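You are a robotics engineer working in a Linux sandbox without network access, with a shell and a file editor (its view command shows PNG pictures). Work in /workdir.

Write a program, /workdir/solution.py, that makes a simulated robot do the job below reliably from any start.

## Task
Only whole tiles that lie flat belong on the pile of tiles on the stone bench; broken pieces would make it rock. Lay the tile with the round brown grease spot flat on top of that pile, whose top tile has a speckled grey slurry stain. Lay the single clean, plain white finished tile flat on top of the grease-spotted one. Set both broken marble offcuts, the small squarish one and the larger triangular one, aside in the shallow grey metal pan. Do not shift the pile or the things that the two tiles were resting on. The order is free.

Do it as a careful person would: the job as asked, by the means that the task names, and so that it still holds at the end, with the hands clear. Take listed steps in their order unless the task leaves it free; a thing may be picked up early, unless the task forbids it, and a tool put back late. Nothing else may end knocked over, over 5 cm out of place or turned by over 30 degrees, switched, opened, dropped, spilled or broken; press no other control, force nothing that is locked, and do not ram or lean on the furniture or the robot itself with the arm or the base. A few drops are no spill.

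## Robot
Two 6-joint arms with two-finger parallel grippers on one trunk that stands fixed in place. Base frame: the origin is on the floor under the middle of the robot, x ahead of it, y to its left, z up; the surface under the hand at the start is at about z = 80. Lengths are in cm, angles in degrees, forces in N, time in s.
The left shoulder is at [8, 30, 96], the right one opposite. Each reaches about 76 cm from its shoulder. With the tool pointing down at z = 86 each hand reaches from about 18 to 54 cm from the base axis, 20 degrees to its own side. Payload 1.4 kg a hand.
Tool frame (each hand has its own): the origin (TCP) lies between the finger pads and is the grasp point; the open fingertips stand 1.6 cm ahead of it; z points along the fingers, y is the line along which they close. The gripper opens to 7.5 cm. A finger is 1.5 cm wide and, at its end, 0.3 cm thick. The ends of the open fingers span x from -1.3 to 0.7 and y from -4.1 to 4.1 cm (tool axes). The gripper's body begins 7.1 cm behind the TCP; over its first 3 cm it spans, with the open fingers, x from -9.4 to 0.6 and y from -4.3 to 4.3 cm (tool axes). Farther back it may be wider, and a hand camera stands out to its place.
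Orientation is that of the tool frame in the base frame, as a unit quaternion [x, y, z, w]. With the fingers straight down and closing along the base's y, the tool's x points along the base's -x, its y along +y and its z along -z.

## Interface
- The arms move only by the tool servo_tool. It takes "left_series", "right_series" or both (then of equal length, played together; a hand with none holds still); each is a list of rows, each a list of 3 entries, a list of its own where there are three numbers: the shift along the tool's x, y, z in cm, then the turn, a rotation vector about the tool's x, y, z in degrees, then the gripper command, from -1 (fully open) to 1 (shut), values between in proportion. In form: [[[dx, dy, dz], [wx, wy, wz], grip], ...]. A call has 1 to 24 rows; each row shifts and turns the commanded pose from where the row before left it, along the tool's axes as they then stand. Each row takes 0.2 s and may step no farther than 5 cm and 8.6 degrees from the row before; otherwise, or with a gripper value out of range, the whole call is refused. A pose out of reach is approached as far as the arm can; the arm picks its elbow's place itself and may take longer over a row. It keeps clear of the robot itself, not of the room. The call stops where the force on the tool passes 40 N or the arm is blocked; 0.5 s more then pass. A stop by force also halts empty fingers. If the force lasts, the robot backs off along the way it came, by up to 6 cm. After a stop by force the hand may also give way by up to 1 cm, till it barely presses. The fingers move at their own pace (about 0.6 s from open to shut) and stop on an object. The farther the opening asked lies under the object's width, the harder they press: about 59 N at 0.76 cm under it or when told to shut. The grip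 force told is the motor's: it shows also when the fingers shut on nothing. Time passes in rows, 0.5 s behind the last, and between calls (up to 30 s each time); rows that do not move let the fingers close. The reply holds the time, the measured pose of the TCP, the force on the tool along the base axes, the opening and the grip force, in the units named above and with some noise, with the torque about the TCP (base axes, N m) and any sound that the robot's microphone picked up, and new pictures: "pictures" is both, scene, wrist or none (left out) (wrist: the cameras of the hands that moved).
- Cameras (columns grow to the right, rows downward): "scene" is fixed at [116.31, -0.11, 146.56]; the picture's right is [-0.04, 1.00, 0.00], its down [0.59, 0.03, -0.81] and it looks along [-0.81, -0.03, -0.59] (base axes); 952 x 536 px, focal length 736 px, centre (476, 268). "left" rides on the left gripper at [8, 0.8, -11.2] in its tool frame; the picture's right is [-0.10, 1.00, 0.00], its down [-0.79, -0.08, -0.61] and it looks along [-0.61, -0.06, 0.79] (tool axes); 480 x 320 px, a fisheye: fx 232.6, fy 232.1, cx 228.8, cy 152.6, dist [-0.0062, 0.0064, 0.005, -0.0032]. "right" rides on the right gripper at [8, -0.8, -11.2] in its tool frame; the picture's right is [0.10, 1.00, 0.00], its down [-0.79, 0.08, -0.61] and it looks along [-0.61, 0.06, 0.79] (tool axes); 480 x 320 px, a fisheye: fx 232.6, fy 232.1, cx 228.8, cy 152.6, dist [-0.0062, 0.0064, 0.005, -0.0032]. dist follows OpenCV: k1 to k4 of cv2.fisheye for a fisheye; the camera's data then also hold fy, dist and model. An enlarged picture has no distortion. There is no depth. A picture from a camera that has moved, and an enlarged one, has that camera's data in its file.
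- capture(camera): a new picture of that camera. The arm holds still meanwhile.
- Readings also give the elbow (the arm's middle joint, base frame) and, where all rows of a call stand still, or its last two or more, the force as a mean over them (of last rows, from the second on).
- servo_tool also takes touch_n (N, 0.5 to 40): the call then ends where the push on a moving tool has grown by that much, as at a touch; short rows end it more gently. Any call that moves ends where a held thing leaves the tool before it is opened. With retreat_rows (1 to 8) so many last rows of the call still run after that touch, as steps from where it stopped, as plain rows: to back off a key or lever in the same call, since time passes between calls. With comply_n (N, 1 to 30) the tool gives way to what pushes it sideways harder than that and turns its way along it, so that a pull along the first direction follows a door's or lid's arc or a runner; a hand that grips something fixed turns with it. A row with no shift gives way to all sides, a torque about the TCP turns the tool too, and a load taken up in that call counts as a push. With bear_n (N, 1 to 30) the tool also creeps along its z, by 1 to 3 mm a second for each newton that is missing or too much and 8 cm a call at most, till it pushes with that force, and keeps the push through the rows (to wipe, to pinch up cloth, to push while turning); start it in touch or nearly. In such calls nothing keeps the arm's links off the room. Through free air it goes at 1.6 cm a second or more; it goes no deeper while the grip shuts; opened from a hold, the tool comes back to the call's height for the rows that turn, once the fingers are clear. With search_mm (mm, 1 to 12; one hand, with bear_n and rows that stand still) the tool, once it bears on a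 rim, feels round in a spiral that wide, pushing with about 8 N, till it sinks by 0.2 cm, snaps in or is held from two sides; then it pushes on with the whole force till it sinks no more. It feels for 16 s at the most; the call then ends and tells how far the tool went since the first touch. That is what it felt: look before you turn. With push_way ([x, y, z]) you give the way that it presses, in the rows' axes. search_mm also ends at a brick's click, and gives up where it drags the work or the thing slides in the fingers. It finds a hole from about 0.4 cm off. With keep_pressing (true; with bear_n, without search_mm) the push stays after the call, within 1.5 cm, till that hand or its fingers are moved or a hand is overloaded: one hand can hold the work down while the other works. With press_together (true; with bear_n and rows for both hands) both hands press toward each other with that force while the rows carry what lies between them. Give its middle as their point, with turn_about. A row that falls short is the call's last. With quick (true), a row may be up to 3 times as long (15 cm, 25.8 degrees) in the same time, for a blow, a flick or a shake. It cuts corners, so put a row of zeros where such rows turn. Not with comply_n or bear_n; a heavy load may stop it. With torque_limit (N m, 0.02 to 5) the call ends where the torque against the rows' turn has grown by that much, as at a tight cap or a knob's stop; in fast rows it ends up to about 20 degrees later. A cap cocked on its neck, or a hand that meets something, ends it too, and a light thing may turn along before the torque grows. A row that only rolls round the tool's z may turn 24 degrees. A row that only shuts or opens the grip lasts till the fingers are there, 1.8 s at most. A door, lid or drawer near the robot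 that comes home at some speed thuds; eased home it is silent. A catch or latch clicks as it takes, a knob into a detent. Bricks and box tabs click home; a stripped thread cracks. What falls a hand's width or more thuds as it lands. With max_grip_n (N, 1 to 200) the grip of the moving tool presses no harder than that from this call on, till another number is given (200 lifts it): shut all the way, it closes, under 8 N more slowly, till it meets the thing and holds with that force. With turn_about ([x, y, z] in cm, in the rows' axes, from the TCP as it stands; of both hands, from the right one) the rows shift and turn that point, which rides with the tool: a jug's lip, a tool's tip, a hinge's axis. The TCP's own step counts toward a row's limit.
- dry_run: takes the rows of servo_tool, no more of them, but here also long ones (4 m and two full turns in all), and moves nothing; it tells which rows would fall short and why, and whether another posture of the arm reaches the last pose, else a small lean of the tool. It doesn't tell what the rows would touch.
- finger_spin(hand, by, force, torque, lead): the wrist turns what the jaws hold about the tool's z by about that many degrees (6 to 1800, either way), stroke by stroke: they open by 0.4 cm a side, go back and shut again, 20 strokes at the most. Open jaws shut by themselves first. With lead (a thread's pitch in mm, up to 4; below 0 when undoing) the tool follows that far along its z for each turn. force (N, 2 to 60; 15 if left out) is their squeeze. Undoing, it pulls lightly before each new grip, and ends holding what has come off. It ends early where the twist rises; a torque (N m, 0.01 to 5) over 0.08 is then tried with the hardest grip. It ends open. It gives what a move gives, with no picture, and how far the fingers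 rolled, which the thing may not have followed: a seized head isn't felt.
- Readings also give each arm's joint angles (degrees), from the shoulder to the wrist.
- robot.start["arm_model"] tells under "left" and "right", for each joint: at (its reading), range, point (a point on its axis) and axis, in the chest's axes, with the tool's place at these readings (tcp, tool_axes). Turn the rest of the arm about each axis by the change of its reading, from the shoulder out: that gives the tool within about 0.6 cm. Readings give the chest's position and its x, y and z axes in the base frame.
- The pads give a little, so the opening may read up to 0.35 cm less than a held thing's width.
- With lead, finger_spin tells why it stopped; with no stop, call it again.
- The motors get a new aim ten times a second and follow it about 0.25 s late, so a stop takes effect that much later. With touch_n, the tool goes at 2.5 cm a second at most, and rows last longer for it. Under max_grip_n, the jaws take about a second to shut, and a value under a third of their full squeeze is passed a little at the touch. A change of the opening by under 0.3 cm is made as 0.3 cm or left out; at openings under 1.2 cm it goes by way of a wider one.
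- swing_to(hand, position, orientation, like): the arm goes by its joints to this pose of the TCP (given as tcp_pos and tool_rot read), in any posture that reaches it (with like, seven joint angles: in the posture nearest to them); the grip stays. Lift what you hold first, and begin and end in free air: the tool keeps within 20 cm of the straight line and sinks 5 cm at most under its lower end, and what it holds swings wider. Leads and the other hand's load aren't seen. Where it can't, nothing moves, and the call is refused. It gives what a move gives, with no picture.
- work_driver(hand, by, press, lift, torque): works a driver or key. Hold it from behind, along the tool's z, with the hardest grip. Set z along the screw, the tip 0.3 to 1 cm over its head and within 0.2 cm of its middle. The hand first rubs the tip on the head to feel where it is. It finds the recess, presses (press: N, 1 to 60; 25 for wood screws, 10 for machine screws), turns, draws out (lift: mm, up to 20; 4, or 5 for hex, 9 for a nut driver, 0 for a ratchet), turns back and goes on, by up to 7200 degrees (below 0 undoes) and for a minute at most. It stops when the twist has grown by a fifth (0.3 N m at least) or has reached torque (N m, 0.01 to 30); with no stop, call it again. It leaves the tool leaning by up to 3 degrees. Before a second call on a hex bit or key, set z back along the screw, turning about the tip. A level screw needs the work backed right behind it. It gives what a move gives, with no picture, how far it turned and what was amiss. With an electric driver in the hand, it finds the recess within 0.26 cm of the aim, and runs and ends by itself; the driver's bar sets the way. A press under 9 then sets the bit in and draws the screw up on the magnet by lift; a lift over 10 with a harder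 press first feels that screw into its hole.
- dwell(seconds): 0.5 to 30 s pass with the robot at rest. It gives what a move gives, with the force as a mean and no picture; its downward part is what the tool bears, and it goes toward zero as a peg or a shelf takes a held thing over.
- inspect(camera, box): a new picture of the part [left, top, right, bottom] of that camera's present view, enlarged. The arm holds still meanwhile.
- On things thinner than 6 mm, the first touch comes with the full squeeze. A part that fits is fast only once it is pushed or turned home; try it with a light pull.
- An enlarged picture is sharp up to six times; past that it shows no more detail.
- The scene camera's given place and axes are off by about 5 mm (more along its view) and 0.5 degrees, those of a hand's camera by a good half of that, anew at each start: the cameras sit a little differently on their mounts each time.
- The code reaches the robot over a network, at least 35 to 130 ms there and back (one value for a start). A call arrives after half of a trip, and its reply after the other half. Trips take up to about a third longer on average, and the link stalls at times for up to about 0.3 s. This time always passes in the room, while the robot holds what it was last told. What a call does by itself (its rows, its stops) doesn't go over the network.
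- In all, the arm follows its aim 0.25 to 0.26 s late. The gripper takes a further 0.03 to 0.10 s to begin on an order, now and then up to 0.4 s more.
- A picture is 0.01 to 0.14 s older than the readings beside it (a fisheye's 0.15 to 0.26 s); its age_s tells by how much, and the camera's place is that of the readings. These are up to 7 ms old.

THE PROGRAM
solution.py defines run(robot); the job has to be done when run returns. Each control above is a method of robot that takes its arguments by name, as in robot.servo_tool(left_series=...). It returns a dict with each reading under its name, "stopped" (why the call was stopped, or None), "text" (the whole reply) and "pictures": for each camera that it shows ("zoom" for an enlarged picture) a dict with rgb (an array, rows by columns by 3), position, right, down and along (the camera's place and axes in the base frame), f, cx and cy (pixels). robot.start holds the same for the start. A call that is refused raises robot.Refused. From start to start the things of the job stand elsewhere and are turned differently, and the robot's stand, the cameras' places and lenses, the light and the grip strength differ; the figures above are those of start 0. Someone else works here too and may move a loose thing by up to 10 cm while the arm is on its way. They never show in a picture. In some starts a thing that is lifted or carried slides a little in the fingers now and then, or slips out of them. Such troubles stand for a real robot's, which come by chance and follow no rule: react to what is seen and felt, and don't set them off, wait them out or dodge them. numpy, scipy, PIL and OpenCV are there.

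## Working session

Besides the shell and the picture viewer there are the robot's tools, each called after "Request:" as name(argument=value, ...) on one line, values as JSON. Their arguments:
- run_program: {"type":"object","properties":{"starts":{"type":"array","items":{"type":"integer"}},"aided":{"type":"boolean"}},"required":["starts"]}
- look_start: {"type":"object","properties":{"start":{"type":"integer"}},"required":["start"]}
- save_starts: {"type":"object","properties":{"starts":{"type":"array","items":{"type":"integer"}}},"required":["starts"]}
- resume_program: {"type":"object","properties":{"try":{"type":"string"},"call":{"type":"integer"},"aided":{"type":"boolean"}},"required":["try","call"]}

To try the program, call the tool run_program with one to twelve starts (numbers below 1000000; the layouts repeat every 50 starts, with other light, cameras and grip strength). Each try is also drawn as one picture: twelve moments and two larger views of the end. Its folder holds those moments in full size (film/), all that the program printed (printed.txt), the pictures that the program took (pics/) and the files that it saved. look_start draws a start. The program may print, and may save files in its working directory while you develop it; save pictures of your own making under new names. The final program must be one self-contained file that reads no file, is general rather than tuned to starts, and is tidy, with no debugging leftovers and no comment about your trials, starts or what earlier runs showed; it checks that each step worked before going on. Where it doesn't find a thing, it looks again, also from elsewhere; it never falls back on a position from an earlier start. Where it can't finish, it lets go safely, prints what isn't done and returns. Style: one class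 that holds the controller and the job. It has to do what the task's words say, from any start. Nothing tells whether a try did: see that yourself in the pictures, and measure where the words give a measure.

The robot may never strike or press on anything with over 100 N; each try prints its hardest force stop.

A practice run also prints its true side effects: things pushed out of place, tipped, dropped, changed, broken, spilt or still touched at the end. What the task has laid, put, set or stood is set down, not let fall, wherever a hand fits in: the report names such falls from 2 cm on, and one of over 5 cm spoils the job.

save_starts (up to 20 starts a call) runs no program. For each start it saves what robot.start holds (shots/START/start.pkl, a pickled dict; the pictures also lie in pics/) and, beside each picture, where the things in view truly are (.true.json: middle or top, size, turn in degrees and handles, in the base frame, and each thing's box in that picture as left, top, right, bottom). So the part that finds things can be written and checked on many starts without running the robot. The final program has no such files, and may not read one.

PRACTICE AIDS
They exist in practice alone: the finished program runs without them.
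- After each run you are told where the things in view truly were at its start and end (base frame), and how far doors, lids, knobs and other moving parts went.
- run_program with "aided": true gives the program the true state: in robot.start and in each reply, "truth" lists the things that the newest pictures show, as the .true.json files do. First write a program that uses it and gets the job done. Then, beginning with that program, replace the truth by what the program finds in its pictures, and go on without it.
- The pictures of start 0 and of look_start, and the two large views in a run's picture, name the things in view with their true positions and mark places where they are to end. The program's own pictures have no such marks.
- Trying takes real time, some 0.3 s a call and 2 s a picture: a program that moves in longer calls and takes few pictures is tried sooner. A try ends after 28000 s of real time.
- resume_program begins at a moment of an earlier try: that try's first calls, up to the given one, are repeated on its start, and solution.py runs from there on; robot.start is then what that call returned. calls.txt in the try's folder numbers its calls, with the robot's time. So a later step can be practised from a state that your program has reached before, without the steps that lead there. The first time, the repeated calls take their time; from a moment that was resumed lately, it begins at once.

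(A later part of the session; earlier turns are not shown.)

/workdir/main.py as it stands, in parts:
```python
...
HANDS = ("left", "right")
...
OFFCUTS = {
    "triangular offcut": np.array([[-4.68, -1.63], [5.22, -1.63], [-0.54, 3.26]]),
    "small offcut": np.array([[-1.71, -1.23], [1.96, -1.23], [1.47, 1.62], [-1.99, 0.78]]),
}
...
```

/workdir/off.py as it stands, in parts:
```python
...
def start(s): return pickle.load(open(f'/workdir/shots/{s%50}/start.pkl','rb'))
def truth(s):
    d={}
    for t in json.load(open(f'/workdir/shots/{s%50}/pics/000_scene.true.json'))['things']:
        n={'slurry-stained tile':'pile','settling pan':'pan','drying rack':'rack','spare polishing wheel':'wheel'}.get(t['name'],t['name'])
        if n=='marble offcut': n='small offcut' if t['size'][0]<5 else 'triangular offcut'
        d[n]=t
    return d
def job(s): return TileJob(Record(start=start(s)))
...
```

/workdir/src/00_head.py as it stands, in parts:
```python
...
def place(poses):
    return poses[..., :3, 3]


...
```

```bash
cd /workdir; cat src/20_est.py src/30_find.py src/40_space.py
```

```text
    # -------------------------------------------------------------- the filter

    def new_slot(self, deviations):
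        slot = len(self.state) + np.arange(len(deviations))
        self.state = np.pad(self.state, (0, len(slot)))
        self.doubt = np.pad(self.doubt, (0, len(slot)))
        self.doubt[slot, slot] = np.square(deviations)
        return slot

    def set_doubt(self, thing, deviations):
        """Forget how well a thing's pose was known."""
        self.doubt[thing.slot], self.doubt[:, thing.slot] = 0, 0
        self.doubt[thing.slot, thing.slot] = np.square(deviations)

    def loosen(self, thing, deviations):
        self.doubt[thing.slot, thing.slot] += np.square(deviations)

    def add_thing(self, name, kind, outline, height, where, deviations, mass=0.0):
        slot = self.things[name].slot if name in self.things else self.new_slot(deviations)
        thing = Record(name=name, kind=kind, outline=outline, height=height, pose=where,
                       slot=slot, mass=mass, holder=None)
        self.things[name] = thing
        self.set_doubt(thing, deviations)
        return thing

    def where(self, thing):
        return thing.pose if thing.holder is None else self.tool(thing.holder) @ thing.pose

    def age_drift(self, hand):
        """The farther an arm has moved, the less is known of its drift."""
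        arm, now = self.arms[hand], self.reading(hand)
        step = step_between(arm.seen_at, now)
        keep = np.exp(-(norm(step[:3]) + 0.3 * norm(step[3:]) + 0.5) / 25)
        drift = arm.slot[-6:]
        self.state[drift] *= keep
        self.doubt[drift] *= keep
        self.doubt[:, drift] *= keep
        self.doubt[drift, drift] += (1 - keep ** 2) * np.square(DRIFT_DOUBT)
        arm.seen_at = now

    def hand_gain(self, hand, point):
        """How the filter's state nudges a pose that rides on the hand at this point."""
        gain = np.zeros((6, len(self.state)))
        reading = self.reading(hand)
        gain[:, self.arms[hand].slot] = lever(point - place(reading)) @ self.error_basis(hand, reading)
        return gain

    def thing_gain(self, thing):
        if thing.holder is None:
            gain, frame = np.zeros((6, len(self.state))), np.eye(3)
        else:
            gain = self.hand_gain(thing.holder, place(self.where(thing)))
            frame = axes(self.tool(thing.holder))
        if thing.slot is not None:
            gain[:, thing.slot] = np.kron(np.eye(2), frame)
        return gain

    @staticmethod
    def stated_camera(picture):
        frame = np.transpose([picture["right"], picture["down"], picture["along"]])
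        return pose(picture["position"], Rotation.from_matrix(frame).as_matrix())

    def camera(self, source):
        """Where a camera truly is."""
        if source == "scene":
            return nudged(self.stated_camera(self.scene), self.state[self.scene_slot])
        arm = self.arms[source]
        return self.tool(source) @ nudged(arm.mount, self.state[arm.mount_slot])

    def camera_gain(self, source):
        if source == "scene":
            gain = np.zeros((6, len(self.state)))
            gain[:, self.scene_slot] = np.eye(6)
        else:
            gain = self.hand_gain(source, place(self.camera(source)))
            gain[:, self.arms[source].mount_slot] = np.kron(np.eye(2), axes(self.tool(source)))
        return gain

    def correct(self, change):
        """Add a change to the state; the things' shares go straight into their poses."""
        self.state = self.state + change
        for thing in self.things.values():
            thing.pose = nudged(thing.pose, self.state[thing.slot])
            self.state[thing.slot] = 0

    # -------------------------------------------------------------- matching edges

    def view(self, source, picture):
        """A picture as channels in which the edges of each kind of thing have about unit contrast."""
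        rgb = cv2.GaussianBlur(picture["rgb"].astype(np.float32), (0, 0), 0.6)
        grey = rgb.mean(2)
        tint = np.median(rgb[..., 2]) / np.median(rgb[..., 0])
        wood = (tint * rgb[..., 0] - rgb[..., 2]) / (grey + 25)
        channels = {"marble": grey / 35, "pan": grey / 7, "rack": np.minimum(wood, 0.35) / 0.1,
                    "wheel": -grey / 14, "fingers": -np.minimum(grey, 130) / 20}
        return Record(source=source, picture=picture, rgb=rgb, grey=grey, channels=channels)

    def edges(self, thing, eye):
        """The edges of a thing that show from the eye, as start, end and a direction that
        points to the edge's outer side, in the thing's own axes."""
        if thing.kind == "fingers":
            return thing.edges
        top, foot = at_height(thing.outline, 0), at_height(thing.outline, -thing.height)
        normals = at_height(outward(thing.outline), 0)
        facing = ((eye - top) * normals).sum(1) > 0
        found = []
        for i, normal in enumerate(normals):
            j = (i + 1) % len(top)
            if thing.kind != "wheel" and eye[2] > 0.5 and not (thing.kind == "rack" and facing[i]):
                trim = 0.07 * (top[j] - top[i]) * (thing.kind == "pan")
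                found.append((top[i] + trim, top[j] - trim, normal))
            if facing[i] and thing.kind == "marble" and thing.height <= SLAB:
                found.append((foot[i], foot[j], -UP))
                if eye[2] <= 0.5:
                    found.append((top[i], top[j], UP))
            if facing[i] != facing[j] and thing.kind in ("rack", "wheel"):
                found.append((top[j], foot[j] + 1.2 * UP, normals[j if facing[i] else i]))
        return found

    def edge_points(self, view, camera, thing):
        """Points along a thing's edges that nothing hides."""
        where = self.where(thing)
        rows = []
        for number, (start, end, out) in enumerate(self.edges(thing, apply(
                np.linalg.inv(where), place(camera)[None])[0])):
            count = int(np.clip(norm(end - start) * 2, 8, 20))
            rows += [(start + share * (end - start), unit(end - start), out, np.full(3, number))
                     for share in np.linspace(0.08, 0.92, count)]
        rows = np.array(rows).reshape(-1, 4, 3)
        points = apply(where, rows[:, 0])
        shown = in_frame(view.grey, pixels(view.picture, camera, points))
        if thing.kind != "fingers":
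            shown &= ~self.hidden(view.source, place(camera), points, thing)
        return rows[shown]

    def hidden(self, source, eye, points, own=None):
        """Which points the arms or the other things hide from the eye."""
        rays, reach = unit(eye - points), norm(eye - points)
        path = points[:, None] + np.geomspace(0.5, 24, 22)[:, None] * rays[:, None]
        within = np.geomspace(0.5, 24, 22) < reach[:, None]
        result = np.zeros(len(points), bool)
        for thing in self.things.values():
            if thing is not own and thing.kind != "pan":
                result |= ((distance(self.prism(thing), path) < 0.02) & within).any(1)
        for hand in HANDS:
            centres, radii = self.arm_balls(hand, self.tool(hand), self.width(hand))
            offsets = centres - eye
            radii = np.where(norm(offsets) < radii + 5, 0, radii + (0.55 if hand == source else 1.2))
            depth = -rays @ offsets.T
            miss = np.square(offsets).sum(1) - np.square(depth)
            result |= ((miss < radii ** 2) & (depth > 0) & (depth < reach[:, None])).any(1)
        return result

    def edge_profiles(self, view, camera, poses, seen, offsets):
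        """For each edge point: the contrast at pixel offsets across the edge, and how
        nudges of the camera and of the things move the point across it."""
        profiles, slopes, scales = [], [], []
        for k, (where, (thing, rows)) in enumerate(zip(poses, seen)):
            points = apply(where, rows[:, 0])
            spots = pixels(view.picture, camera, points)
            motion = np.stack([pixels(view.picture, camera, points + 0.01 * axis) - spots
                               for axis in np.eye(3)], 1) / 0.01
            along, out = (np.einsum("ni,nij->nj", rows[:, i] @ axes(where).T, motion) for i in (1, 2))
            across = unit(along[:, ::-1] * [1, -1])
            across *= np.sign((across * out).sum(1))[:, None]
            push = np.einsum("nij,nj->ni", motion, across)
            slope = np.zeros((len(points), 6 + 6 * len(seen)))
            slope[:, :6] = -np.c_[push, np.radians(np.cross(points - place(camera), push))]
            slope[:, 6 + 6 * k:12 + 6 * k] = np.c_[push, np.radians(np.cross(points - place(where), push))]
            line = spots[:, None] + offsets[:, None] * across[:, None]
            image = view.channels[thing.kind]
            if thing.kind == "pan":
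                gap = (np.maximum(0.25 * norm(push), 2.0)[:, None] * across)[:, None]
                profile = sample(image, line) - (sample(image, line - gap) + sample(image, line + gap)) / 2
            else:
                inner = sample(image, line - across[:, None])
                profile = inner - sample(image, line + across[:, None])
                if thing.kind == "marble":
                    level = rows[:, 2, 2] == 0
                    profile = np.where(level[:, None], profile * np.clip(inner - 2.6, 0, 1), np.abs(profile))
            profiles.append(profile * in_frame(image, line, 1))
            slopes.append(slope)
            scales.append(norm(push))
        return np.concatenate(profiles), np.concatenate(slopes), np.concatenate(scales)

    def best_guess(self, profiles, offsets, slopes):
        """Anneal over the filter's uncertainty for the nudges that put most points on edges."""
        _, strength, directions = np.linalg.svd(slopes, full_matrices=False)
        directions = directions[strength > 0.3 * np.sqrt(len(slopes))]
        if not len(directions):
            return np.zeros(slopes.shape[1])
        slopes = slopes @ directions.T
        pitch, merit = offsets[1] - offsets[0], np.tanh(np.maximum(profiles - 0.1, 0))
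        crowd = self.random.normal(0, 1.2, (3000, len(directions)))
        crowd[0] = 0
        rows = np.arange(len(slopes))
        for blur in np.geomspace(max(offsets[-1] / 10, 1.0), 0.7, 7):
            soft = gaussian_filter1d(maximum_filter1d(merit, int(blur / pitch) | 1, axis=1),
                                     blur / pitch, axis=1, mode="constant")
            soft[:, [0, -1]] = 0
            index = np.clip((crowd @ slopes.T - offsets[0]) / pitch + 0.5, 0, len(offsets) - 1).astype(int)
            score = soft[rows, index].sum(1) / 4 - np.square(crowd).sum(1) / 2
            best = crowd[np.argsort(-score)[:60]]
            spread = np.linalg.inv(np.eye(len(directions)) + slopes.T @ slopes / (len(rows) * blur ** 2))
            jumps = self.random.multivariate_normal(np.zeros(len(spread)), spread * 0.4, 1500)
            pairs = best[self.random.integers(60, size=(3, 1500))]
            crowd = np.r_[best, pairs[0] + 0.5 * (pairs[1] - pairs[2]) * (np.arange(1500) % 2)[:, None] + jumps]
        return best[0] @ directions

    def match(self, view, things):
        """Fit the things' edges to a picture.  Gives the fit and, by name, the share of each
        thing's visible edges that was found."""
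        camera = self.camera(view.source)
        seen = [(thing, self.edge_points(view, camera, thing)) for thing in things]
        seen = [(thing, rows) for thing, rows in seen if len(rows) >= 8]
        if not seen:
            return None, {}
        poses = [self.where(thing) for thing, _ in seen]
        gain = np.concatenate([self.camera_gain(view.source)] + [self.thing_gain(t) for t, _ in seen])
        root = np.linalg.cholesky(gain @ self.doubt @ gain.T + 1e-6 * np.eye(len(gain)))

        def profiles_at(guess, offsets):
            steps = (root @ guess).reshape(-1, 6)
            profiles, slopes, scales = self.edge_profiles(
                view, nudged(camera, steps[0]), nudged(np.array(poses), steps[1:]), seen, offsets)
            return profiles, slopes @ root, scales

        guess = np.zeros(len(gain))
        reach = np.clip(3.5 * norm(profiles_at(guess, np.zeros(1))[1]).max(), 5, 90)
        offsets = np.arange(-reach, reach, 0.5)
        profiles, slopes, _ = profiles_at(guess, offsets)
        guess = self.best_guess(profiles, offsets, slopes)
        slack = np.concatenate([np.full(len(rows), 0.03 if thing.kind in ("marble", "fingers") else 0.12)
                                for thing, rows in seen])
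        for window in (5.0, 3.5, 2.5, 2.0, 2.0):
            offsets = np.arange(-window, window + 0.01, 0.125)
            profiles, slopes, scales = profiles_at(guess, offsets)
            peaks = (profiles[:, 1:-1] >= profiles[:, :-2]) & (profiles[:, 1:-1] > profiles[:, 2:])
            merit = peaks * np.tanh(profiles[:, 1:-1]) * np.exp(-np.square(offsets[1:-1] / window))
            index = merit.argmax(1)
            miss = offsets[index + 1]
            found = (merit.max(1) > 0) & (profiles[np.arange(len(miss)), index + 1] > 0.3)
            noise = np.hypot(0.35, slack * scales)
            change = np.zeros(len(guess))
            for _ in range(4):
                rest = miss - slopes @ change
                weight = found / (1 + np.square(rest / (noise * window / 1.5))) / (8 * noise ** 2)
                information = np.eye(len(guess)) + (slopes.T * weight) @ slopes
                change = np.linalg.solve(information, (slopes.T * weight) @ miss - guess)
            guess = guess + change
        found &= np.abs(miss - slopes @ change) < np.maximum(2 * noise, 1.0)
        shares = {}
        for (thing, rows), hits in zip(seen, np.split(found, np.cumsum([len(r) for _, r in seen]))):
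            level = rows[:, 2, 2] == 0
            shares[thing.name] = max(hits.mean(), hits[level].mean() if level.sum() >= 12 else 0)
        return Record(gain=gain, root=root, guess=guess, information=information), shares

    def observe(self, view, things, need=0.55):
        """Update the filter with those of the things that the picture shows where they are
        expected.  Gives, by name, the share of edges found; hidden things are left out."""
        if view.source != "scene":
            self.age_drift(view.source)
        result, things = {}, list(things)
        while things:
            fit, shares = self.match(view, things)
            result.update(shares)
            if not shares:
                break
            worst = min(shares, key=shares.get)
            if shares[worst] >= need:
                link = self.doubt @ np.linalg.solve(fit.root, fit.gain).T
                self.doubt -= link @ (np.eye(len(fit.guess)) - np.linalg.inv(fit.information)) @ link.T
                self.correct(link @ fit.guess)
                break
            things = [thing for thing in things if thing.name != worst]
        return result

    def fingers(self, hand):
        """The fingers' outline as the hand's own camera sees it."""
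        edges = []
        for side in (-1, 1):
            half = self.width(hand) / 2
            flip = np.array([1, side, 1])
            back = [np.array([FINGER_EDGE, half + np.interp(z, FINGER_Z, FINGER_THICK), z]) * flip
                    for z in (1.3, -1.0, -1.4, -4.4)]
            slope = [np.array([np.interp(z, FINGER_Z, FINGER_X), half, z]) * flip for z in (1.2, -3.4)]
            tip = [np.array([x, half + 0.15, FINGER_TIP]) * flip for x in (0.3, -0.3)]
            edges += [(*back[:2], np.array([0, side, 0])), (*back[2:], np.array([0, side, 0])),
                      (*slope, np.array([0, -side, 0]))]
        return Record(name="fingers", kind="fingers", edges=edges, pose=pose(), slot=None, holder=hand)

    # -------------------------------------------------------------- finding things

    def from_above(self, view, image, z, region, cell):
        """An image redrawn as a map of the plane at height z; rows run along y."""
        grid = np.stack(np.meshgrid(np.arange(*region[:2], cell), np.arange(*region[2:], cell)), -1)
        spots = pixels(view.picture, self.camera(view.source), at_height(grid, z)).astype(np.float32)
        flat = cv2.remap(image, spots[..., 0], spots[..., 1], cv2.INTER_LINEAR, borderMode=cv2.BORDER_REPLICATE)
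        return flat, grid, in_frame(image, spots)

    def open_ground(self, view, grid, z, own):
        """Which cells of a map the camera can see."""
        coarse = at_height(grid[::3, ::3], z)
        shut = self.hidden(view.source, place(self.camera(view.source)), coarse.reshape(-1, 3), own)
        shut = shut.reshape(coarse.shape[:2]).repeat(3, 0).repeat(3, 1)
        return ~shut[:grid.shape[0], :grid.shape[1]]

    def search(self, view, kind, outline, z, region, cell, yaws, own=None, count=1):
        """The best places for an outline at height z, as (score, pose).  A place scores by
        its weakest sides, so that a blotch or a corner of something else does not pass."""
        flat, grid, shown = self.from_above(view, view.channels[kind], z, region, cell)
        shown &= self.open_ground(view, grid, z, own)
        flat = cv2.GaussianBlur(flat, (0, 0), 0.7)
        pad = int(norm(outline).max() / cell) + 3
        rows, columns = flat.shape

        def moved(image, step):
            matrix = np.float32([[1, 0, -step[0]], [0, 1, -step[1]]])
            return cv2.warpAffine(image, matrix, (columns, rows), borderMode=cv2.BORDER_REPLICATE)

        def along(padded, spots):
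            corners = np.round(spots / cell).astype(int) + pad
            return sum(padded[j:j + rows, i:i + columns] for i, j in corners) / len(corners)

        cover = np.pad(shown.astype(np.float32), pad)
        best, best_yaw = np.zeros(flat.shape, np.float32), np.zeros(flat.shape)
        for yaw in yaws:
            corners = outline @ turn(yaw * UP)[:2, :2].T
            score = np.ones(flat.shape, np.float32)
            for start, end, normal in zip(corners, np.roll(corners, -1, 0), outward(corners)):
                inner, outer = moved(flat, -1.5 * normal), moved(flat, 1.5 * normal)
                if kind == "pan":
                    contrast = np.tanh(flat - (inner + outer) / 2)
                else:
                    contrast = np.tanh(inner - outer) * np.clip(inner - 2.6, 0, 1)
                spots = start + np.linspace(0.12, 0.88, 20 if kind == "pan" else 8)[:, None] * (end - start)
                side = along(np.pad(contrast * shown, pad), spots) + 0.15 * (1 - along(cover, spots))
                score *= np.maximum(side, 0.01)
            best_yaw[score > best] = yaw
            best = np.maximum(best, score)
        places = []
        for _ in range(count):
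            index = np.unravel_index(best.argmax(), best.shape)
            places.append((best[index] ** (1 / len(outline)), pose([*grid[index], z], turn(best_yaw[index] * UP))))
            best[norm(grid - grid[index]) < 0.6 * norm(outline).max()] = 0
        return places

    def stain(self, view, where):
        """How much browner a tile's middle is than its border."""
        grid = np.stack(np.meshgrid(np.linspace(-6.5, 6.5, 40), np.linspace(-5, 5, 32)), -1).reshape(-1, 2)
        points = apply(where, at_height(grid, 0))
        spots = pixels(view.picture, self.camera(view.source), points)
        red, blue = (sample(view.rgb[..., i], spots) for i in (0, 2))
        warmth = np.log((red + 1) / (blue + 1))
        border = (np.abs(grid) > [5.5, 4.2]).any(1)
        return np.percentile(warmth[~border], 93) - np.median(warmth[border])

    def find_tiles(self, view):
        """Find the three tile faces, each at the height where it has a tile's size, and tell
        them apart by their stains."""
        places = [found for z in np.arange(BENCH + 4, BENCH + 19, 2.0) for found in self.search(
            view, "marble", TILE, z, (32, 84, -48, 56), 0.4, range(0, 180, 6), count=4)]
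        eye, faces = place(self.camera(view.source)), []
        for score, where in sorted(places, key=lambda found: -found[0]):
            ray = unit(place(where) - eye)
            if score > 0.3 and all(norm(np.cross(ray, place(other) - eye)) > 8 for other in faces):
                faces.append(where)
        if len(faces) < 3:
            return False
        faces = sorted(faces[:3], key=lambda where: self.stain(view, where))
        for name, where in zip(("finished tile", "pile", "grease-spotted tile"), faces):
            height = place(where)[2] - BENCH if name == "pile" else SLAB
            tile = self.add_thing(name, "marble", TILE, height, where, [1.1, 1.1, 1.1, 0.05, 0.05, 3], 0.49)
            ray = np.r_[2.0 * unit(place(where) - eye), 0, 0, 0]
            self.doubt[np.ix_(tile.slot, tile.slot)] += np.outer(ray, ray)
        return True

    # -------------------------------------------------------------- free space

    def prism(self, thing):
        where = self.where(thing)
        top = place(where)[2]
        return apply(where, at_height(thing.outline, 0))[:, :2], top - thing.height, top

    @staticmethod
    def finger_points(opening):
        points = []
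        for z in [*np.arange(FINGER_TIP, -5, -0.65), FINGER_Z[0]]:
            spread = np.linspace(FINGER_EDGE, np.interp(z, FINGER_Z, FINGER_X), 3 + int(FINGER_TIP - z))
            depth = opening / 2 + np.array([0, np.interp(z, FINGER_Z, FINGER_THICK)])
            points += [[x, side * y, z] for x, y, side in product(spread, depth, (-1, 1))]
        return np.array(points)

    def arm_balls(self, hand, tools, opening):
        """The arm as balls (centres, radii); the fingers come first, as bare points."""
        fingers = self.finger_points(opening)
        rail = list(product(np.linspace(-8.4, -0.4, 5), np.linspace(-3.6, 3.6, 5), [-8.0]))
        barrel = [[-4.4, 0, z] for z in (-11, -14, -17, -20)]
        stalk = [[x, 0, -11.4] for x in (0, 2, 4, 6)] + [place(self.arms[hand].mount)]
        local = np.concatenate([fingers, rail, barrel, [[-8.2, 0, -10]], stalk])
        radii = [0.0] * len(fingers) + [1.3] * len(rail) + [3.3] * 4 + [2.0] + [0.8] * 4 + [1.9]
        joints = self.joints_for(hand, tools)
        _, points, _ = self.forward(hand, np.where(np.isnan(joints), self.arms[hand].at, joints))
        shares = np.linspace(0, 0.8, 5)[:, None]
        links = [points[..., i:i + 1, :] * (1 - shares) + points[..., i + 1:i + 2, :] * shares for i in (1, 2)]
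        centres = np.concatenate([apply(tools, local), *links, points[..., 3:5, :]], -2)
        return centres, np.array(radii + [4.5] * 12)
```

```bash
cd /workdir; cat off.py ctl.py t11.py t9.py mont.py; cat shots/0/pics/*scene*.true.json 2>/dev/null | head -150; ls shots/0 shots/0/pics
```

```text
from main import *
import pickle,json,time,sys
np.set_printoptions(precision=2,suppress=True,linewidth=170)
def start(s): return pickle.load(open(f'/workdir/shots/{s%50}/start.pkl','rb'))
def truth(s):
    d={}
    for t in json.load(open(f'/workdir/shots/{s%50}/pics/000_scene.true.json'))['things']:
        n={'slurry-stained tile':'pile','settling pan':'pan','drying rack':'rack','spare polishing wheel':'wheel'}.get(t['name'],t['name'])
        if n=='marble offcut': n='small offcut' if t['size'][0]<5 else 'triangular offcut'
        d[n]=t
    return d
def job(s): return TileJob(Record(start=start(s)))
def overlay(j,view,things,k=2):
    im=cv2.resize(view.picture['rgb'][:,:,::-1],None,fx=k,fy=k,interpolation=cv2.INTER_CUBIC);cam=j.camera(view.source)
    for t in things:
        rows=j.edge_points(view,cam,t)
        for u in pixels(view.picture,cam,apply(j.where(t),rows[:,0])): cv2.circle(im,tuple(((u+.5)*k*16-8).astype(int)),16,(0,0,255),-1,cv2.LINE_AA,4)
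    return im
from dev import *
def rv(w): return Rot.from_rotvec(w).as_matrix()
def logr(R): return Rot.from_matrix(R).as_rotvec()
class K:
    def __init__(s,m,chest=(0,0,96)):
        keep=[0,1,3,4,5,6]
        s.at=np.array(m['at'])[keep]; s.rng=np.array(m['range'])[keep]
        s.pt=np.array(m['point'])[keep]+chest; s.ax=np.array(m['axis'])[keep]
        s.ax/=np.linalg.norm(s.ax,axis=1)[:,None]
        s.tcp=np.array(m['tcp'])+chest; s.R=Rot.from_matrix(np.array(m['tool_axes']).T).as_matrix()
        t=np.linalg.lstsq(np.c_[s.ax[4],-s.ax[5]],s.pt[5]-s.pt[4],rcond=None)[0]
        W=s.pt[4]+t[0]*s.ax[4];s.W0=W;s.wt=s.R.T@(W-s.tcp)
        s.L=np.linalg.norm(np.diff([s.pt[1],s.pt[2],s.pt[3],W],axis=0),axis=1)
        s.sh=np.linalg.norm((s.pt[1]-s.pt[0])[:2])
        s.sign=np.ones(6);s.sign[0]=np.sign(s.ax[0,2]);s.sign[4]=np.sign(s.ax[4]@np.cross(s.R[:,2],s.ax[1]));s.sign[5]=np.sign(s.ax[5]@s.R[:,2])
        s.f0=s.feat(s.tcp,s.R)
    def feat(s,p,R):
        W=p+R@s.wt-s.pt[0];psi=np.arctan2(W[...,1],W[...,0]);c,sn=np.cos(psi),np.sin(psi)
        e=np.stack([c,sn,0*c],-1);n=np.stack([-sn,c,0*c],-1);z=R[...,2]
        ze,zn=(z*e).sum(-1),(z*n).sum(-1)
        ph=np.arctan2(ze,z[...,2]);ph=(ph+np.pi/2)%(2*np.pi)-np.pi/2
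        r=np.hypot(W[...,0],W[...,1])-s.sh-s.L[2]*np.sin(ph);h=W[...,2]+s.pt[0,2]-s.pt[1,2]-s.L[2]*np.cos(ph)
        cb=(r*r+h*h-s.L[0]**2-s.L[1]**2)/(2*s.L[0]*s.L[1]);b=np.arccos(np.where(np.abs(cb)<1,cb,np.nan))
        a=np.arctan2(r,h)-np.arctan2(s.L[1]*np.sin(b),s.L[0]+s.L[1]*np.cos(b))
        roll=np.arctan2((R[...,0]*n).sum(-1),(R[...,1]*n).sum(-1))
        return np.degrees(np.stack([psi,a,b,ph-a-b,np.arcsin(np.clip(zn,-1,1)),roll],-1))
    def ik(s,p,R): return s.at+s.sign*(s.feat(np.asarray(p,float),R)-s.f0)
    def margin(s,q): return np.nan_to_num(np.minimum(q-s.rng[:,0],s.rng[:,1]-q).min(-1),nan=-99)
    def fk(s,q,full=False):
        q=np.asarray(q,float);sh=q.shape[:-1];q=q.reshape(-1,6);R=np.tile(np.eye(3),(len(q),1,1));t=np.zeros((len(q),3));pts=[];axs=[]
        for i in range(6):
            pts.append(R@s.pt[i]+t);axs.append(R@s.ax[i])
            Ri=rv(s.ax[i]*np.radians(q[:,i:i+1]-s.at[i]))
            t=t+np.einsum('nij,nj->ni',R,s.pt[i]-Ri@s.pt[i]);R=R@Ri
        o=((R@s.tcp+t).reshape(sh+(3,)),(R@s.R).reshape(sh+(3,3)))
        return o+(np.stack(pts,1).reshape(sh+(6,3)),np.stack(axs,1).reshape(sh+(6,3))) if full else o
class C:
    def __init__(s,robot):
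        s.robot=robot;s.r=robot.start;s.K={h:K(s.r['arm_model'][h]) for h in('left','right')} if 'arm_model' in s.r else {h:K(pickle.load(open('/workdir/shots/0/start.pkl','rb'))['arm_model'][h]) for h in('left','right')}
        s.cmd={h:s.pose(h) for h in s.K};s.grip={h:-1 for h in s.K}
    def pose(s,h): return np.array(s.r[h+'_tcp_pos']),Rot.from_quat(s.r[h+'_tool_rot']).as_matrix()
    def q(s,h): return np.array(s.r[h+'_joint angles'])[[0,1,3,4,5,6]]
    def follow(s,h,poses,grip=None,**kw):
        if grip is not None: s.grip[h]=grip
        for i in range(0,len(poses),24):
            rows=[];p0,R0=s.cmd[h]
            for p,R in poses[i:i+24]:
                rows.append([(R0.T@(p-p0)).tolist(),np.degrees(logr(R0.T@R)).tolist(),float(s.grip[h])]);p0,R0=p,R
            s.r=s.robot.servo_tool(**{h+'_series':rows},**kw);s.cmd[h]=(p0,R0)
            if s.r['stopped']: print('stopped',s.r['stopped']);s.cmd[h]=s.pose(h);return False
        return True
    def line(s,h,p,R=None,step=2.5,ang=6,**kw):
        p0,R0=s.cmd[h];R=R0 if R is None else R;p=np.array(p,float);w=logr(R0.T@R)
        n=int(max(np.linalg.norm(p-p0)/step,np.degrees(np.linalg.norm(w))/ang))+1
        return s.follow(h,[(p0+(p-p0)*t,R0@rv(w*t)) for t in np.arange(1,n+1)/n],**kw)
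    def joint(s,h,q1,step=3.5,**kw):
        k=s.K[h];q0=k.ik(*s.cmd[h]);t=np.linspace(0,1,200)[:,None];P,R=k.fk(q0+(q1-q0)*t)
        d=np.maximum(np.linalg.norm(np.diff(P,axis=0),axis=1)/step,np.degrees(np.linalg.norm(logr(R[:-1].transpose(0,2,1)@R[1:]),axis=1))/7.5)
        c=np.r_[0,np.cumsum(d)];n=int(c[-1])+1;t=np.interp(np.arange(1,n+1)/n*c[-1],c,t[:,0])[:,None]
        return s.follow(h,list(zip(*k.fk(q0+(q1-q0)*t))),**kw)
from off import *
for s in range(40):
    j=job(s);T=truth(s);v=j.view('scene',j.scene);t0=time.time()
    ok=j.find_tiles(v)
    if not ok: print(s,'none');continue
    st=[round(j.stain(v,t.pose),2) for t in j.things.values()]
    e=lambda:np.array([place(t.pose)-T[n]['centre']-[0,0,.5] for n,t in j.things.items()])
    e0=e();sh=j.observe(v,j.things.values());e1=e()
    print(s,np.array(st),norm(e0).round(1),np.array(list(sh.values())),e1.mean(0).round(1),norm(e1-e1.mean(0)).round(1),round(time.time()-t0,1))
from ctl import *
np.set_printoptions(precision=1,suppress=True,linewidth=170)
st=pickle.load(open('shots/0/start.pkl','rb'));KK={h:K(st['arm_model'][h]) for h in('left','right')}
ZS=[-6.7,-4.9,-4.4,-3.6,1.6];XS=[-9.4,-9.4,-7,-5.5,-.55]
z,x=np.meshgrid(np.arange(1.6,-6.7,-.3),np.arange(.6,-9.5,-.3));m=x>=np.interp(z,ZS,XS)-.05;FACE=np.c_[x[m],0*x[m],z[m]]
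def cloud(w):
    P=[]
    for z in np.r_[np.arange(1.6,-5,-.8),-6.7]:
        t=np.interp(z,[-5,-3,-1,1.6],[2.3,1.3,.7,.3])
        for x in np.linspace(.6,np.interp(z,ZS,XS),2+int((1.6-z)/1.6)):
            for y in (w/2,w/2+t): P+=[[x,y,z],[x,-y,z]]
    n=len(P)
    P+=[[x,y,z] for x in(.6,-2.7,-6,-9.4) for y in(-4.3,0,4.3) for z in(-7,-10)]
    P+=[[8+a,b,-11.2+c] for a,c in((1.6,0),(-1.6,0),(0,1.6),(0,-1.6)) for b in(-2,2)]+[[x,0,-11] for x in(1,4)]
    P+=[[-4.4+3.2*np.cos(a),3.2*np.sin(a),z] for a in np.arange(6)*np.pi/3 for z in(-13,-16.5,-20)]
    return np.array(P),n
def box(P,c,s):
    d=np.abs(P-c)-np.array(s)/2;return np.linalg.norm(np.maximum(d,0),axis=-1)+np.minimum(d.max(-1),0)
def cyl(P,c,r,top):
    d=np.stack([np.hypot(P[...,0]-c[0],P[...,1]-c[1])-r,P[...,2]-top],-1);return np.linalg.norm(np.maximum(d,0),axis=-1)+np.minimum(d.max(-1),0)
CL,NF=cloud(4.)
for px,py in((54,0),(54,5),(54,10),(59,0),(59,5),(59,10),(64,0),(64,5),(64,10)):
  o=np.array([px,py,0.])
  for name,c in(("grease",o+[-.5,-20.2,87.5]),):
    top=91 if name=='grease' else 92
    def clear(p,R,fin):
        P=p[:,None]+CL@R.T;d=np.minimum(box(P,o+[0,0,(80+top)/2],[15,12,top-80]),box(P,o+[0,-25,83.5],[15,17,7]));d=np.minimum(d,cyl(P,o+[-2.5,22.9,0],5,92.5))
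        if fin: d=np.minimum(d,box(P,o+[-2.6,22.5,93],[15,12,1]))
        return np.minimum(d[:,:NF].min(1)-.45,d[:,NF:].min(1)-1.)
    res=[]
    for up in(1,-1):
      for yaw in range(-110,111,10):
        R=flat(yaw,up);a,b=np.meshgrid(np.arange(-8.4,8.5,.3),np.arange(-6.9,7,.3));g=np.c_[a.ravel(),b.ravel(),0*a.ravel()];g=g[(np.abs(g[:,0])>3.5)|(np.abs(g[:,1])>2.5)]
        Q=g[:,None]+FACE@R.T;ins=(np.abs(Q[...,0])<7.5)&(np.abs(Q[...,1])<6);n=ins.sum(1)
        ok=(n>12)&~(ins&(FACE[:,2]<-4.5)).any(1);g,Q,ins,n=g[ok],Q[ok],ins[ok],n[ok]
        ok=clear(c+g,R,name=='grease')>0;g,Q,ins,n=g[ok],Q[ok,:,:2],ins[ok],n[ok]
        if not len(g):continue
        mu=(Q*ins[...,None]).sum(1)/n[:,None];D=(Q-mu[:,None])*ins[...,None];Cv=D.transpose(0,2,1)@D/n[:,None,None]+1e-3*np.eye(2)
        sag=np.linalg.norm(np.linalg.solve(Cv,mu[...,None])[...,0],axis=1)
        for h,k in KK.items():
            mg=np.min([k.margin(k.ik(c+g+e,np.tile(R,(len(g),1,1)))) for e in(0,[0,0,5],-4*R[:,2])],0)
            for ov in np.arange(1.5,5.1,.5):
              for turn in (0,180):
                Z=Rot.from_euler('z',turn,degrees=True).as_matrix();i=np.where((mg>2)&(sag<70))[0]
                if not len(i):continue
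                p=o+[-ov,0,top+.5]+g[i]@Z.T;R2=Z@R
                m2=np.min([k.margin(k.ik(p+e,np.tile(R2,(len(p),1,1)))) for e in(0,[0,0,3],-4*R2[:,2])],0);ok=(m2>2)
                if ok.any(): ok[ok]&=clear(p[ok],R2,name=='grease')>0
                for j,mm in zip(i[ok],m2[ok]): res.append((round(sag[j],1),h,up,yaw,g[j,:2].round(1).tolist(),float(ov),turn,round(mg[j]),round(mm)))
    res.sort(key=lambda r:(r[0],r[5]));seen=set();out=[]
    for r in res:
        if (r[1],r[2]) not in seen: seen.add((r[1],r[2]));out.append(' '.join(map(str,r)))
    print(px,py,name,' | '.join(out))
import pickle,sys,numpy as np,cv2
def mont(ss,out,cam='scene',cols=2):
    ims=[]
    for s in ss:
        st=pickle.load(open(f'shots/{s}/start.pkl','rb'))
        im=st['pictures'][cam]['rgb'][:,:,::-1].copy()
        cv2.putText(im,str(s),(10,30),0,1,(0,255,255),2)
        ims.append(im)
    rows=[np.hstack(ims[i:i+cols]) for i in range(0,len(ims),cols)]
    cv2.imwrite(out,np.vstack(rows))
if __name__=='__main__':
  for k in range(0,40,6):
    ss=list(range(k,min(k+6,40)))
    mont(ss,f'v/m{k}.png')
{"time_s": 0.0, "things": [{"name": "grease-spotted tile", "centre": [58.5, -15.2, 87.5], "size": [12.0, 15.0, 1.0], "yaw": 90.0, "tilt": 0, "foot_top_z": [87.0, 88.0], "box": [292, 340, 422, 446]}, {"name": "slurry-stained tile", "centre": [59.0, 5.0, 90.5], "size": [12.0, 15.0, 1.0], "yaw": 90.0, "tilt": 0, "foot_top_z": [90.0, 91.0], "box": [489, 328, 611, 435]}, {"name": "finished tile", "centre": [56.4, 27.5, 93.0], "size": [12.0, 15.0, 1.0], "yaw": 90.0, "tilt": 0, "foot_top_z": [92.5, 93.5], "box": [687, 300, 841, 402]}, {"name": "marble offcut", "centre": [47.3, 15.8, 80.5], "size": [4.0, 2.9, 1.0], "yaw": 153.0, "tilt": 0, "foot_top_z": [80.0, 81.0], "box": [613, 357, 639, 385]}, {"name":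 "settling pan", "centre": [42.0, -9.0, 81.1], "size": [13.0, 17.0, 2.2], "yaw": 180.0, "tilt": 0, "foot_top_z": [80.0, 82.2], "box": [365, 298, 496, 375]}, {"name": "marble offcut", "centre": [49.1, -35.7, 80.5], "size": [9.9, 4.9, 1.0], "yaw": 98.0, "tilt": 0, "foot_top_z": [80.0, 81.0], "box": [174, 356, 249, 390]}, {"name": "drying rack", "centre": [59.0, -20.0, 83.5], "size": [17.0, 15.0, 7.0], "yaw": 90.0, "tilt": 0, "foot_top_z": [80.0, 87.0], "box": [222, 348, 397, 492]}, {"name": "spare polishing wheel", "centre": [56.5, 27.9, 86.2], "size": [10.0, 10.0, 12.5], "yaw": 90.0, "tilt": 0, "foot_top_z": [80.0, 92.5], "box": [693, 367, 798, 465]}, {"name": "batch card", "centre": [68.0, -53.0, 80.1], "size": [12.7, 7.6, 0.2], "yaw": -90.0, "tilt": 0, "foot_top_z": [80.0, 80.2], "box": [0, 464, 78, 526]}, {"name": "raw tile", "centre": [59.0, 5.0, 88.5], "size": [12.0, 15.0, 1.0], "yaw": 90.0, "tilt": 0, "foot_top_z": [88.0, 89.0], "box": [489, 438, 609, 448]}, {"name": "raw tile", "centre": [59.0, 5.0, 89.5], "size": [12.0, 15.0, 1.0], "yaw": 90.0, "tilt": 0, "foot_top_z": [89.0, 90.0], "box": [489, 431, 610, 441]}, {"name": "raw tile", "centre": [59.0, 5.0, 87.5], "size": [12.0, 15.0, 1.0], "yaw": 90.0, "tilt": 0, "foot_top_z": [87.0, 88.0], "box": [489, 445, 608, 455]}, {"name": "raw tile", "centre": [59.0, 5.0, 84.5], "size": [12.0, 15.0, 1.0], "yaw": 90.0, "tilt": 0, "foot_top_z": [84.0, 85.0]}, {"name": "raw tile", "centre": [59.0, 5.0, 83.5], "size": [12.0, 15.0, 1.0], "yaw": 90.0, "tilt": 0, "foot_top_z": [83.0, 84.0], "box": [488, 475, 600, 480]}, {"name": "raw tile", "centre": [59.0, 5.0, 82.5], "size": [12.0, 15.0, 1.0], "yaw": 90.0, "tilt": 0, "foot_top_z": [82.0, 83.0], "box": [488, 476, 603, 486]}, {"name": "raw tile", "centre": [59.0, 5.0, 81.5], "size":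 [12.0, 15.0, 1.0], "yaw": 90.0, "tilt": 0, "foot_top_z": [81.0, 82.0], "box": [488, 482, 602, 492]}]}shots/0:
pics
start.pkl

shots/0/pics:
000_left.json
000_left.png
000_left.true.json
000_right.json
000_right.png
000_right.true.json
000_scene.json
000_scene.png
000_scene.true.json
```

View /workdir/start0/pics/000_scene.png

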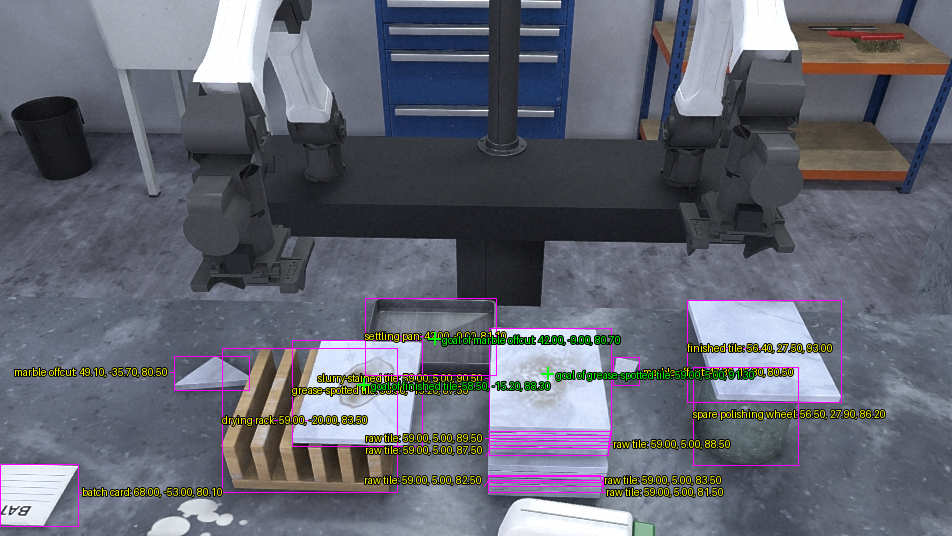

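```bash
cd /workdir; cat t10.py; timeout 100 python -c "
from off import *
j=job(0)
for h in HANDS:
    a=j.arms[h];print(a.limits.T,a.at,a.points,place(a.mount))
for s in range(40):
    p=start(s)['pictures']['scene'];T=truth(s);print(s,np.array(p['position']).round(0),round(p['f']),T['pile']['centre'][:2],T['pan']['centre'][:2],T['pan']['yaw'],[(T[n]['centre'][:2],T[n]['yaw']) if n in T else None for n in OFFCUTS])
"
```

```text
from ctl import *
def rect(c,t,z,k=.12,n=200):
    R=Rot.from_euler('z',t['yaw'],degrees=True).as_matrix();x,y=np.meshgrid((np.arange(n)-n/2)*k,-(np.arange(n)-n/2)*k)
    u=proj(c,np.array(t['centre'][:2]+[z])+np.stack([x,y,0*x],-1)@R.T)
    return cv2.remap(c['rgb'],u[...,0].astype('f4'),u[...,1].astype('f4'),cv2.INTER_CUBIC)[:,:,::-1]
rows=[]
for cam,name,z,ss in(('scene','settling pan',82.2,(1,3,9,13,19,24,33,38)),('right','settling pan',82.2,(2,7,8,12,21,23,29,35)),('scene','drying rack',87,(1,3,9,14,19,24,33,38))):
    r=[]
    for s in ss:
        st=pickle.load(open(f'shots/{s}/start.pkl','rb'));t=[t for t in truth_things(s) if t['name']==name][0]
        r.append(rect(st['pictures'][cam],t,z))
    rows.append(np.hstack(r))
cv2.imwrite('v/a.png',np.vstack(rows))
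[[-148.  -88.    2.  -88.    2. -118.]
 [ 173.  118.  175.   88.  178.  118.]] [ -0.1    7.86 118.25  53.96  90.37  -0.3 ] [[  5.99  30.    91.92]
 [  7.99  30.    96.01]
 [ 11.6   30.01 122.16]
 [ 34.93  30.05 112.57]
 [ 38.87  30.06 105.17]
 [ 34.92  30.07 101.64]] [  8.06   0.74 -11.28]
[[-148.  -88.    2.  -88.    2. -118.]
 [ 173.  118.  175.   88.  178.  118.]] [ 0.32 26.76 93.22 59.64 90.4  -0.27] [[  5.99 -30.    91.92]
 [  7.99 -29.99  96.01]
 [ 19.88 -29.92 119.58]
 [ 44.1  -29.78 112.54]
 [ 48.1  -29.76 105.17]
 [ 44.17 -29.81 101.61]] [  8.04  -0.77 -11.2 ]
0 [116.  -0. 147.] 736 [59.0, 5.0] [42.0, -9.0] 180.0 [([49.1, -35.7], 98.0), ([47.3, 15.8], 153.0)]
1 [ 90.  32. 162.] 601 [64.0, 10.0] [47.0, -4.0] 180.0 [([48.0, -19.4], -163.0), ([50.1, 19.8], -63.0)]
2 [144.   0. 159.] 736 [59.0, 5.0] [42.0, -9.0] 180.0 [([40.4, -32.7], -31.0), ([44.8, 13.4], -140.0)]
3 [ 57.  59. 153.] 651 [54.0, 5.0] [35.4, -8.1] 166.0 [([35.8, -33.5], 49.0), ([38.2, 12.5], -141.0)]
4 [ 86.  35. 155.] 626 [54.0, 10.0] [36.4, -2.6] -17.0 [([38.3, -22.3], -1.0), ([34.8, 12.0], -114.0)]
5 [ 97. -47. 143.] 709 [59.0, 10.0] [42.0, -4.0] 180.0 [([43.2, -29.8], 39.0), ([41.1, 16.8], -154.0)]
6 [ 19.  78. 181.] 736 [59.0, 0.0] [41.4, -15.4] 170.0 [([40.3, -34.0], -94.0), ([45.3, 0.7], 107.0)]
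7 [120. -53. 176.] 736 [59.0, 5.0] [41.8, -17.2] 171.0 [([39.4, -35.2], 50.0), ([45.1, -3.6], 164.0)]
8 [104. -26. 197.] 736 [54.0, 5.0] [36.0, -20.3] 168.0 [([38.1, -38.8], -89.0), ([33.4, 9.1], -152.0)]
9 [114.  11. 187.] 736 [54.0, 10.0] [34.3, -3.8] 176.0 [([38.9, -24.9], -141.0), ([32.1, 21.6], -42.0)]
10 [103. -54. 187.] 736 [59.0, 10.0] [40.3, -3.1] -6.0 [([51.1, -29.1], 13.0), ([35.5, 11.8], -115.0)]
11 [126.  41. 169.] 736 [59.0, 5.0] [41.6, -6.9] 0.0 [([42.5, -30.6], -23.0), ([37.0, 6.3], 37.0)]
12 [ 61.  60. 149.] 631 [54.0, 5.0] [37.0, -9.0] 180.0 [([32.0, -23.9], -86.0), ([41.9, 4.7], -68.0)]
13 [ 45.  50. 164.] 630 [54.0, 5.0] [37.0, -9.0] 180.0 [([36.6, -32.0], 48.0), ([38.9, 4.4], -103.0)]
14 [ -1. -39. 165.] 538 [59.0, 5.0] [42.8, -7.2] 0.0 [([37.9, -36.8], -163.0), ([51.2, 15.4], 156.0)]
15 [ 58.  52. 161.] 578 [59.0, 5.0] [42.0, -9.0] 180.0 [([35.9, -25.8], -91.0), ([35.4, 5.6], -76.0)]
16 [ 90.  38. 156.] 659 [64.0, 0.0] [47.0, -14.0] 180.0 [([47.0, -31.7], 128.0), ([45.1, 5.1], 123.0)]
17 [ 50.  74. 145.] 671 [59.0, 10.0] [40.7, -0.4] -80.0 [([43.5, -33.9], -175.0), ([43.7, 12.2], -77.0)]
18 [134.  33. 166.] 736 [59.0, 0.0] [41.0, -11.1] -10.0 [([44.2, -38.4], -177.0), ([51.5, 10.2], 69.0)]
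19 [ 98.  -1. 163.] 696 [59.0, 10.0] [40.1, 8.4] 89.0 [([38.9, -25.0], 90.0), ([38.6, 23.5], 28.0)]
20 [ 46.  57. 163.] 545 [54.0, 10.0] [37.0, -4.0] 180.0 [([38.7, -27.3], -83.0), ([38.2, 10.6], -159.0)]
21 [ 67. -55. 163.] 598 [54.0, 5.0] [37.0, -9.0] 180.0 [([39.1, -37.5], 124.0), ([38.6, 6.5], -13.0)]
22 [128.  32. 174.] 736 [64.0, 5.0] [47.0, -9.0] 180.0 [([42.9, -25.4], 22.0), ([40.9, 4.7], -54.0)]
23 [111. -21. 149.] 736 [59.0, 5.0] [40.2, -15.0] -1.0 [([49.6, -36.1], 44.0), ([39.0, 19.2], 57.0)]
24 [ 88. -62. 142.] 703 [64.0, 10.0] [45.6, -6.2] 96.0 [([45.5, -31.6], 3.0), ([47.7, 13.2], 175.0)]
25 [ 73.  64. 148.] 648 [64.0, 5.0] [46.2, -8.0] 2.0 [([54.5, -36.7], -52.0), ([52.8, 5.0], -110.0)]
26 [ 76.  87. 171.] 736 [59.0, 5.0] [42.0, -9.0] 180.0 [([44.1, -30.3], -25.0), ([43.1, 19.2], 69.0)]
27 [106.  -4. 152.] 736 [59.0, 5.0] [39.4, 1.1] 5.0 [([44.6, -30.7], 173.0), ([44.4, 16.7], 121.0)]
28 [ -2.  77. 178.] 736 [59.0, 5.0] [42.0, -9.0] 180.0 [([39.7, -29.5], -52.0), ([37.9, 15.1], -166.0)]
29 [ 78.  59. 146.] 677 [54.0, 10.0] [38.0, -10.9] 5.0 [([34.1, -28.5], 118.0), ([35.8, 17.2], 35.0)]
30 [ 89.  35. 162.] 588 [64.0, 5.0] [47.0, -9.0] 180.0 [([44.8, -34.7], 170.0), ([52.0, 17.4], -172.0)]
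31 [ 77. -61. 156.] 565 [59.0, 0.0] [39.6, -6.4] 4.0 [([44.0, -39.5], 145.0), ([36.5, 12.4], 17.0)]
32 [106.  12. 155.] 736 [59.0, 10.0] [42.0, -4.0] 180.0 [([45.2, -33.5], -176.0), ([40.0, 15.7], -66.0)]
33 [ 28.  50. 169.] 614 [64.0, 10.0] [48.2, -3.6] -2.0 [([45.8, -25.8], -27.0), ([49.1, 11.1], 134.0)]
34 [ 31.  49. 166.] 597 [59.0, 5.0] [43.4, -8.7] -178.0 [([44.7, -25.3], 126.0), ([39.3, 5.9], -137.0)]
35 [ 83. -52. 155.] 594 [54.0, 5.0] [37.0, -9.0] 180.0 [([45.4, -35.6], 142.0), ([38.0, 10.9], -178.0)]
36 [108. -14. 143.] 731 [59.0, 10.0] [42.0, -4.0] 180.0 [([39.7, -23.9], 160.0), ([39.6, 12.1], -149.0)]
37 [ 89.  11. 163.] 701 [59.0, 0.0] [43.0, -9.1] 3.0 [([46.3, -29.3], 95.0), ([38.6, 3.7], -42.0)]
38 [104.   7. 153.] 717 [64.0, 5.0] [44.3, -4.3] -177.0 [([42.8, -22.2], 139.0), ([46.4, 10.9], -8.0)]
39 [108. -62. 180.] 736 [59.0, 5.0] [41.7, -8.0] -165.0 [([42.3, -34.6], -44.0), ([38.1, 15.2], 49.0)]
```

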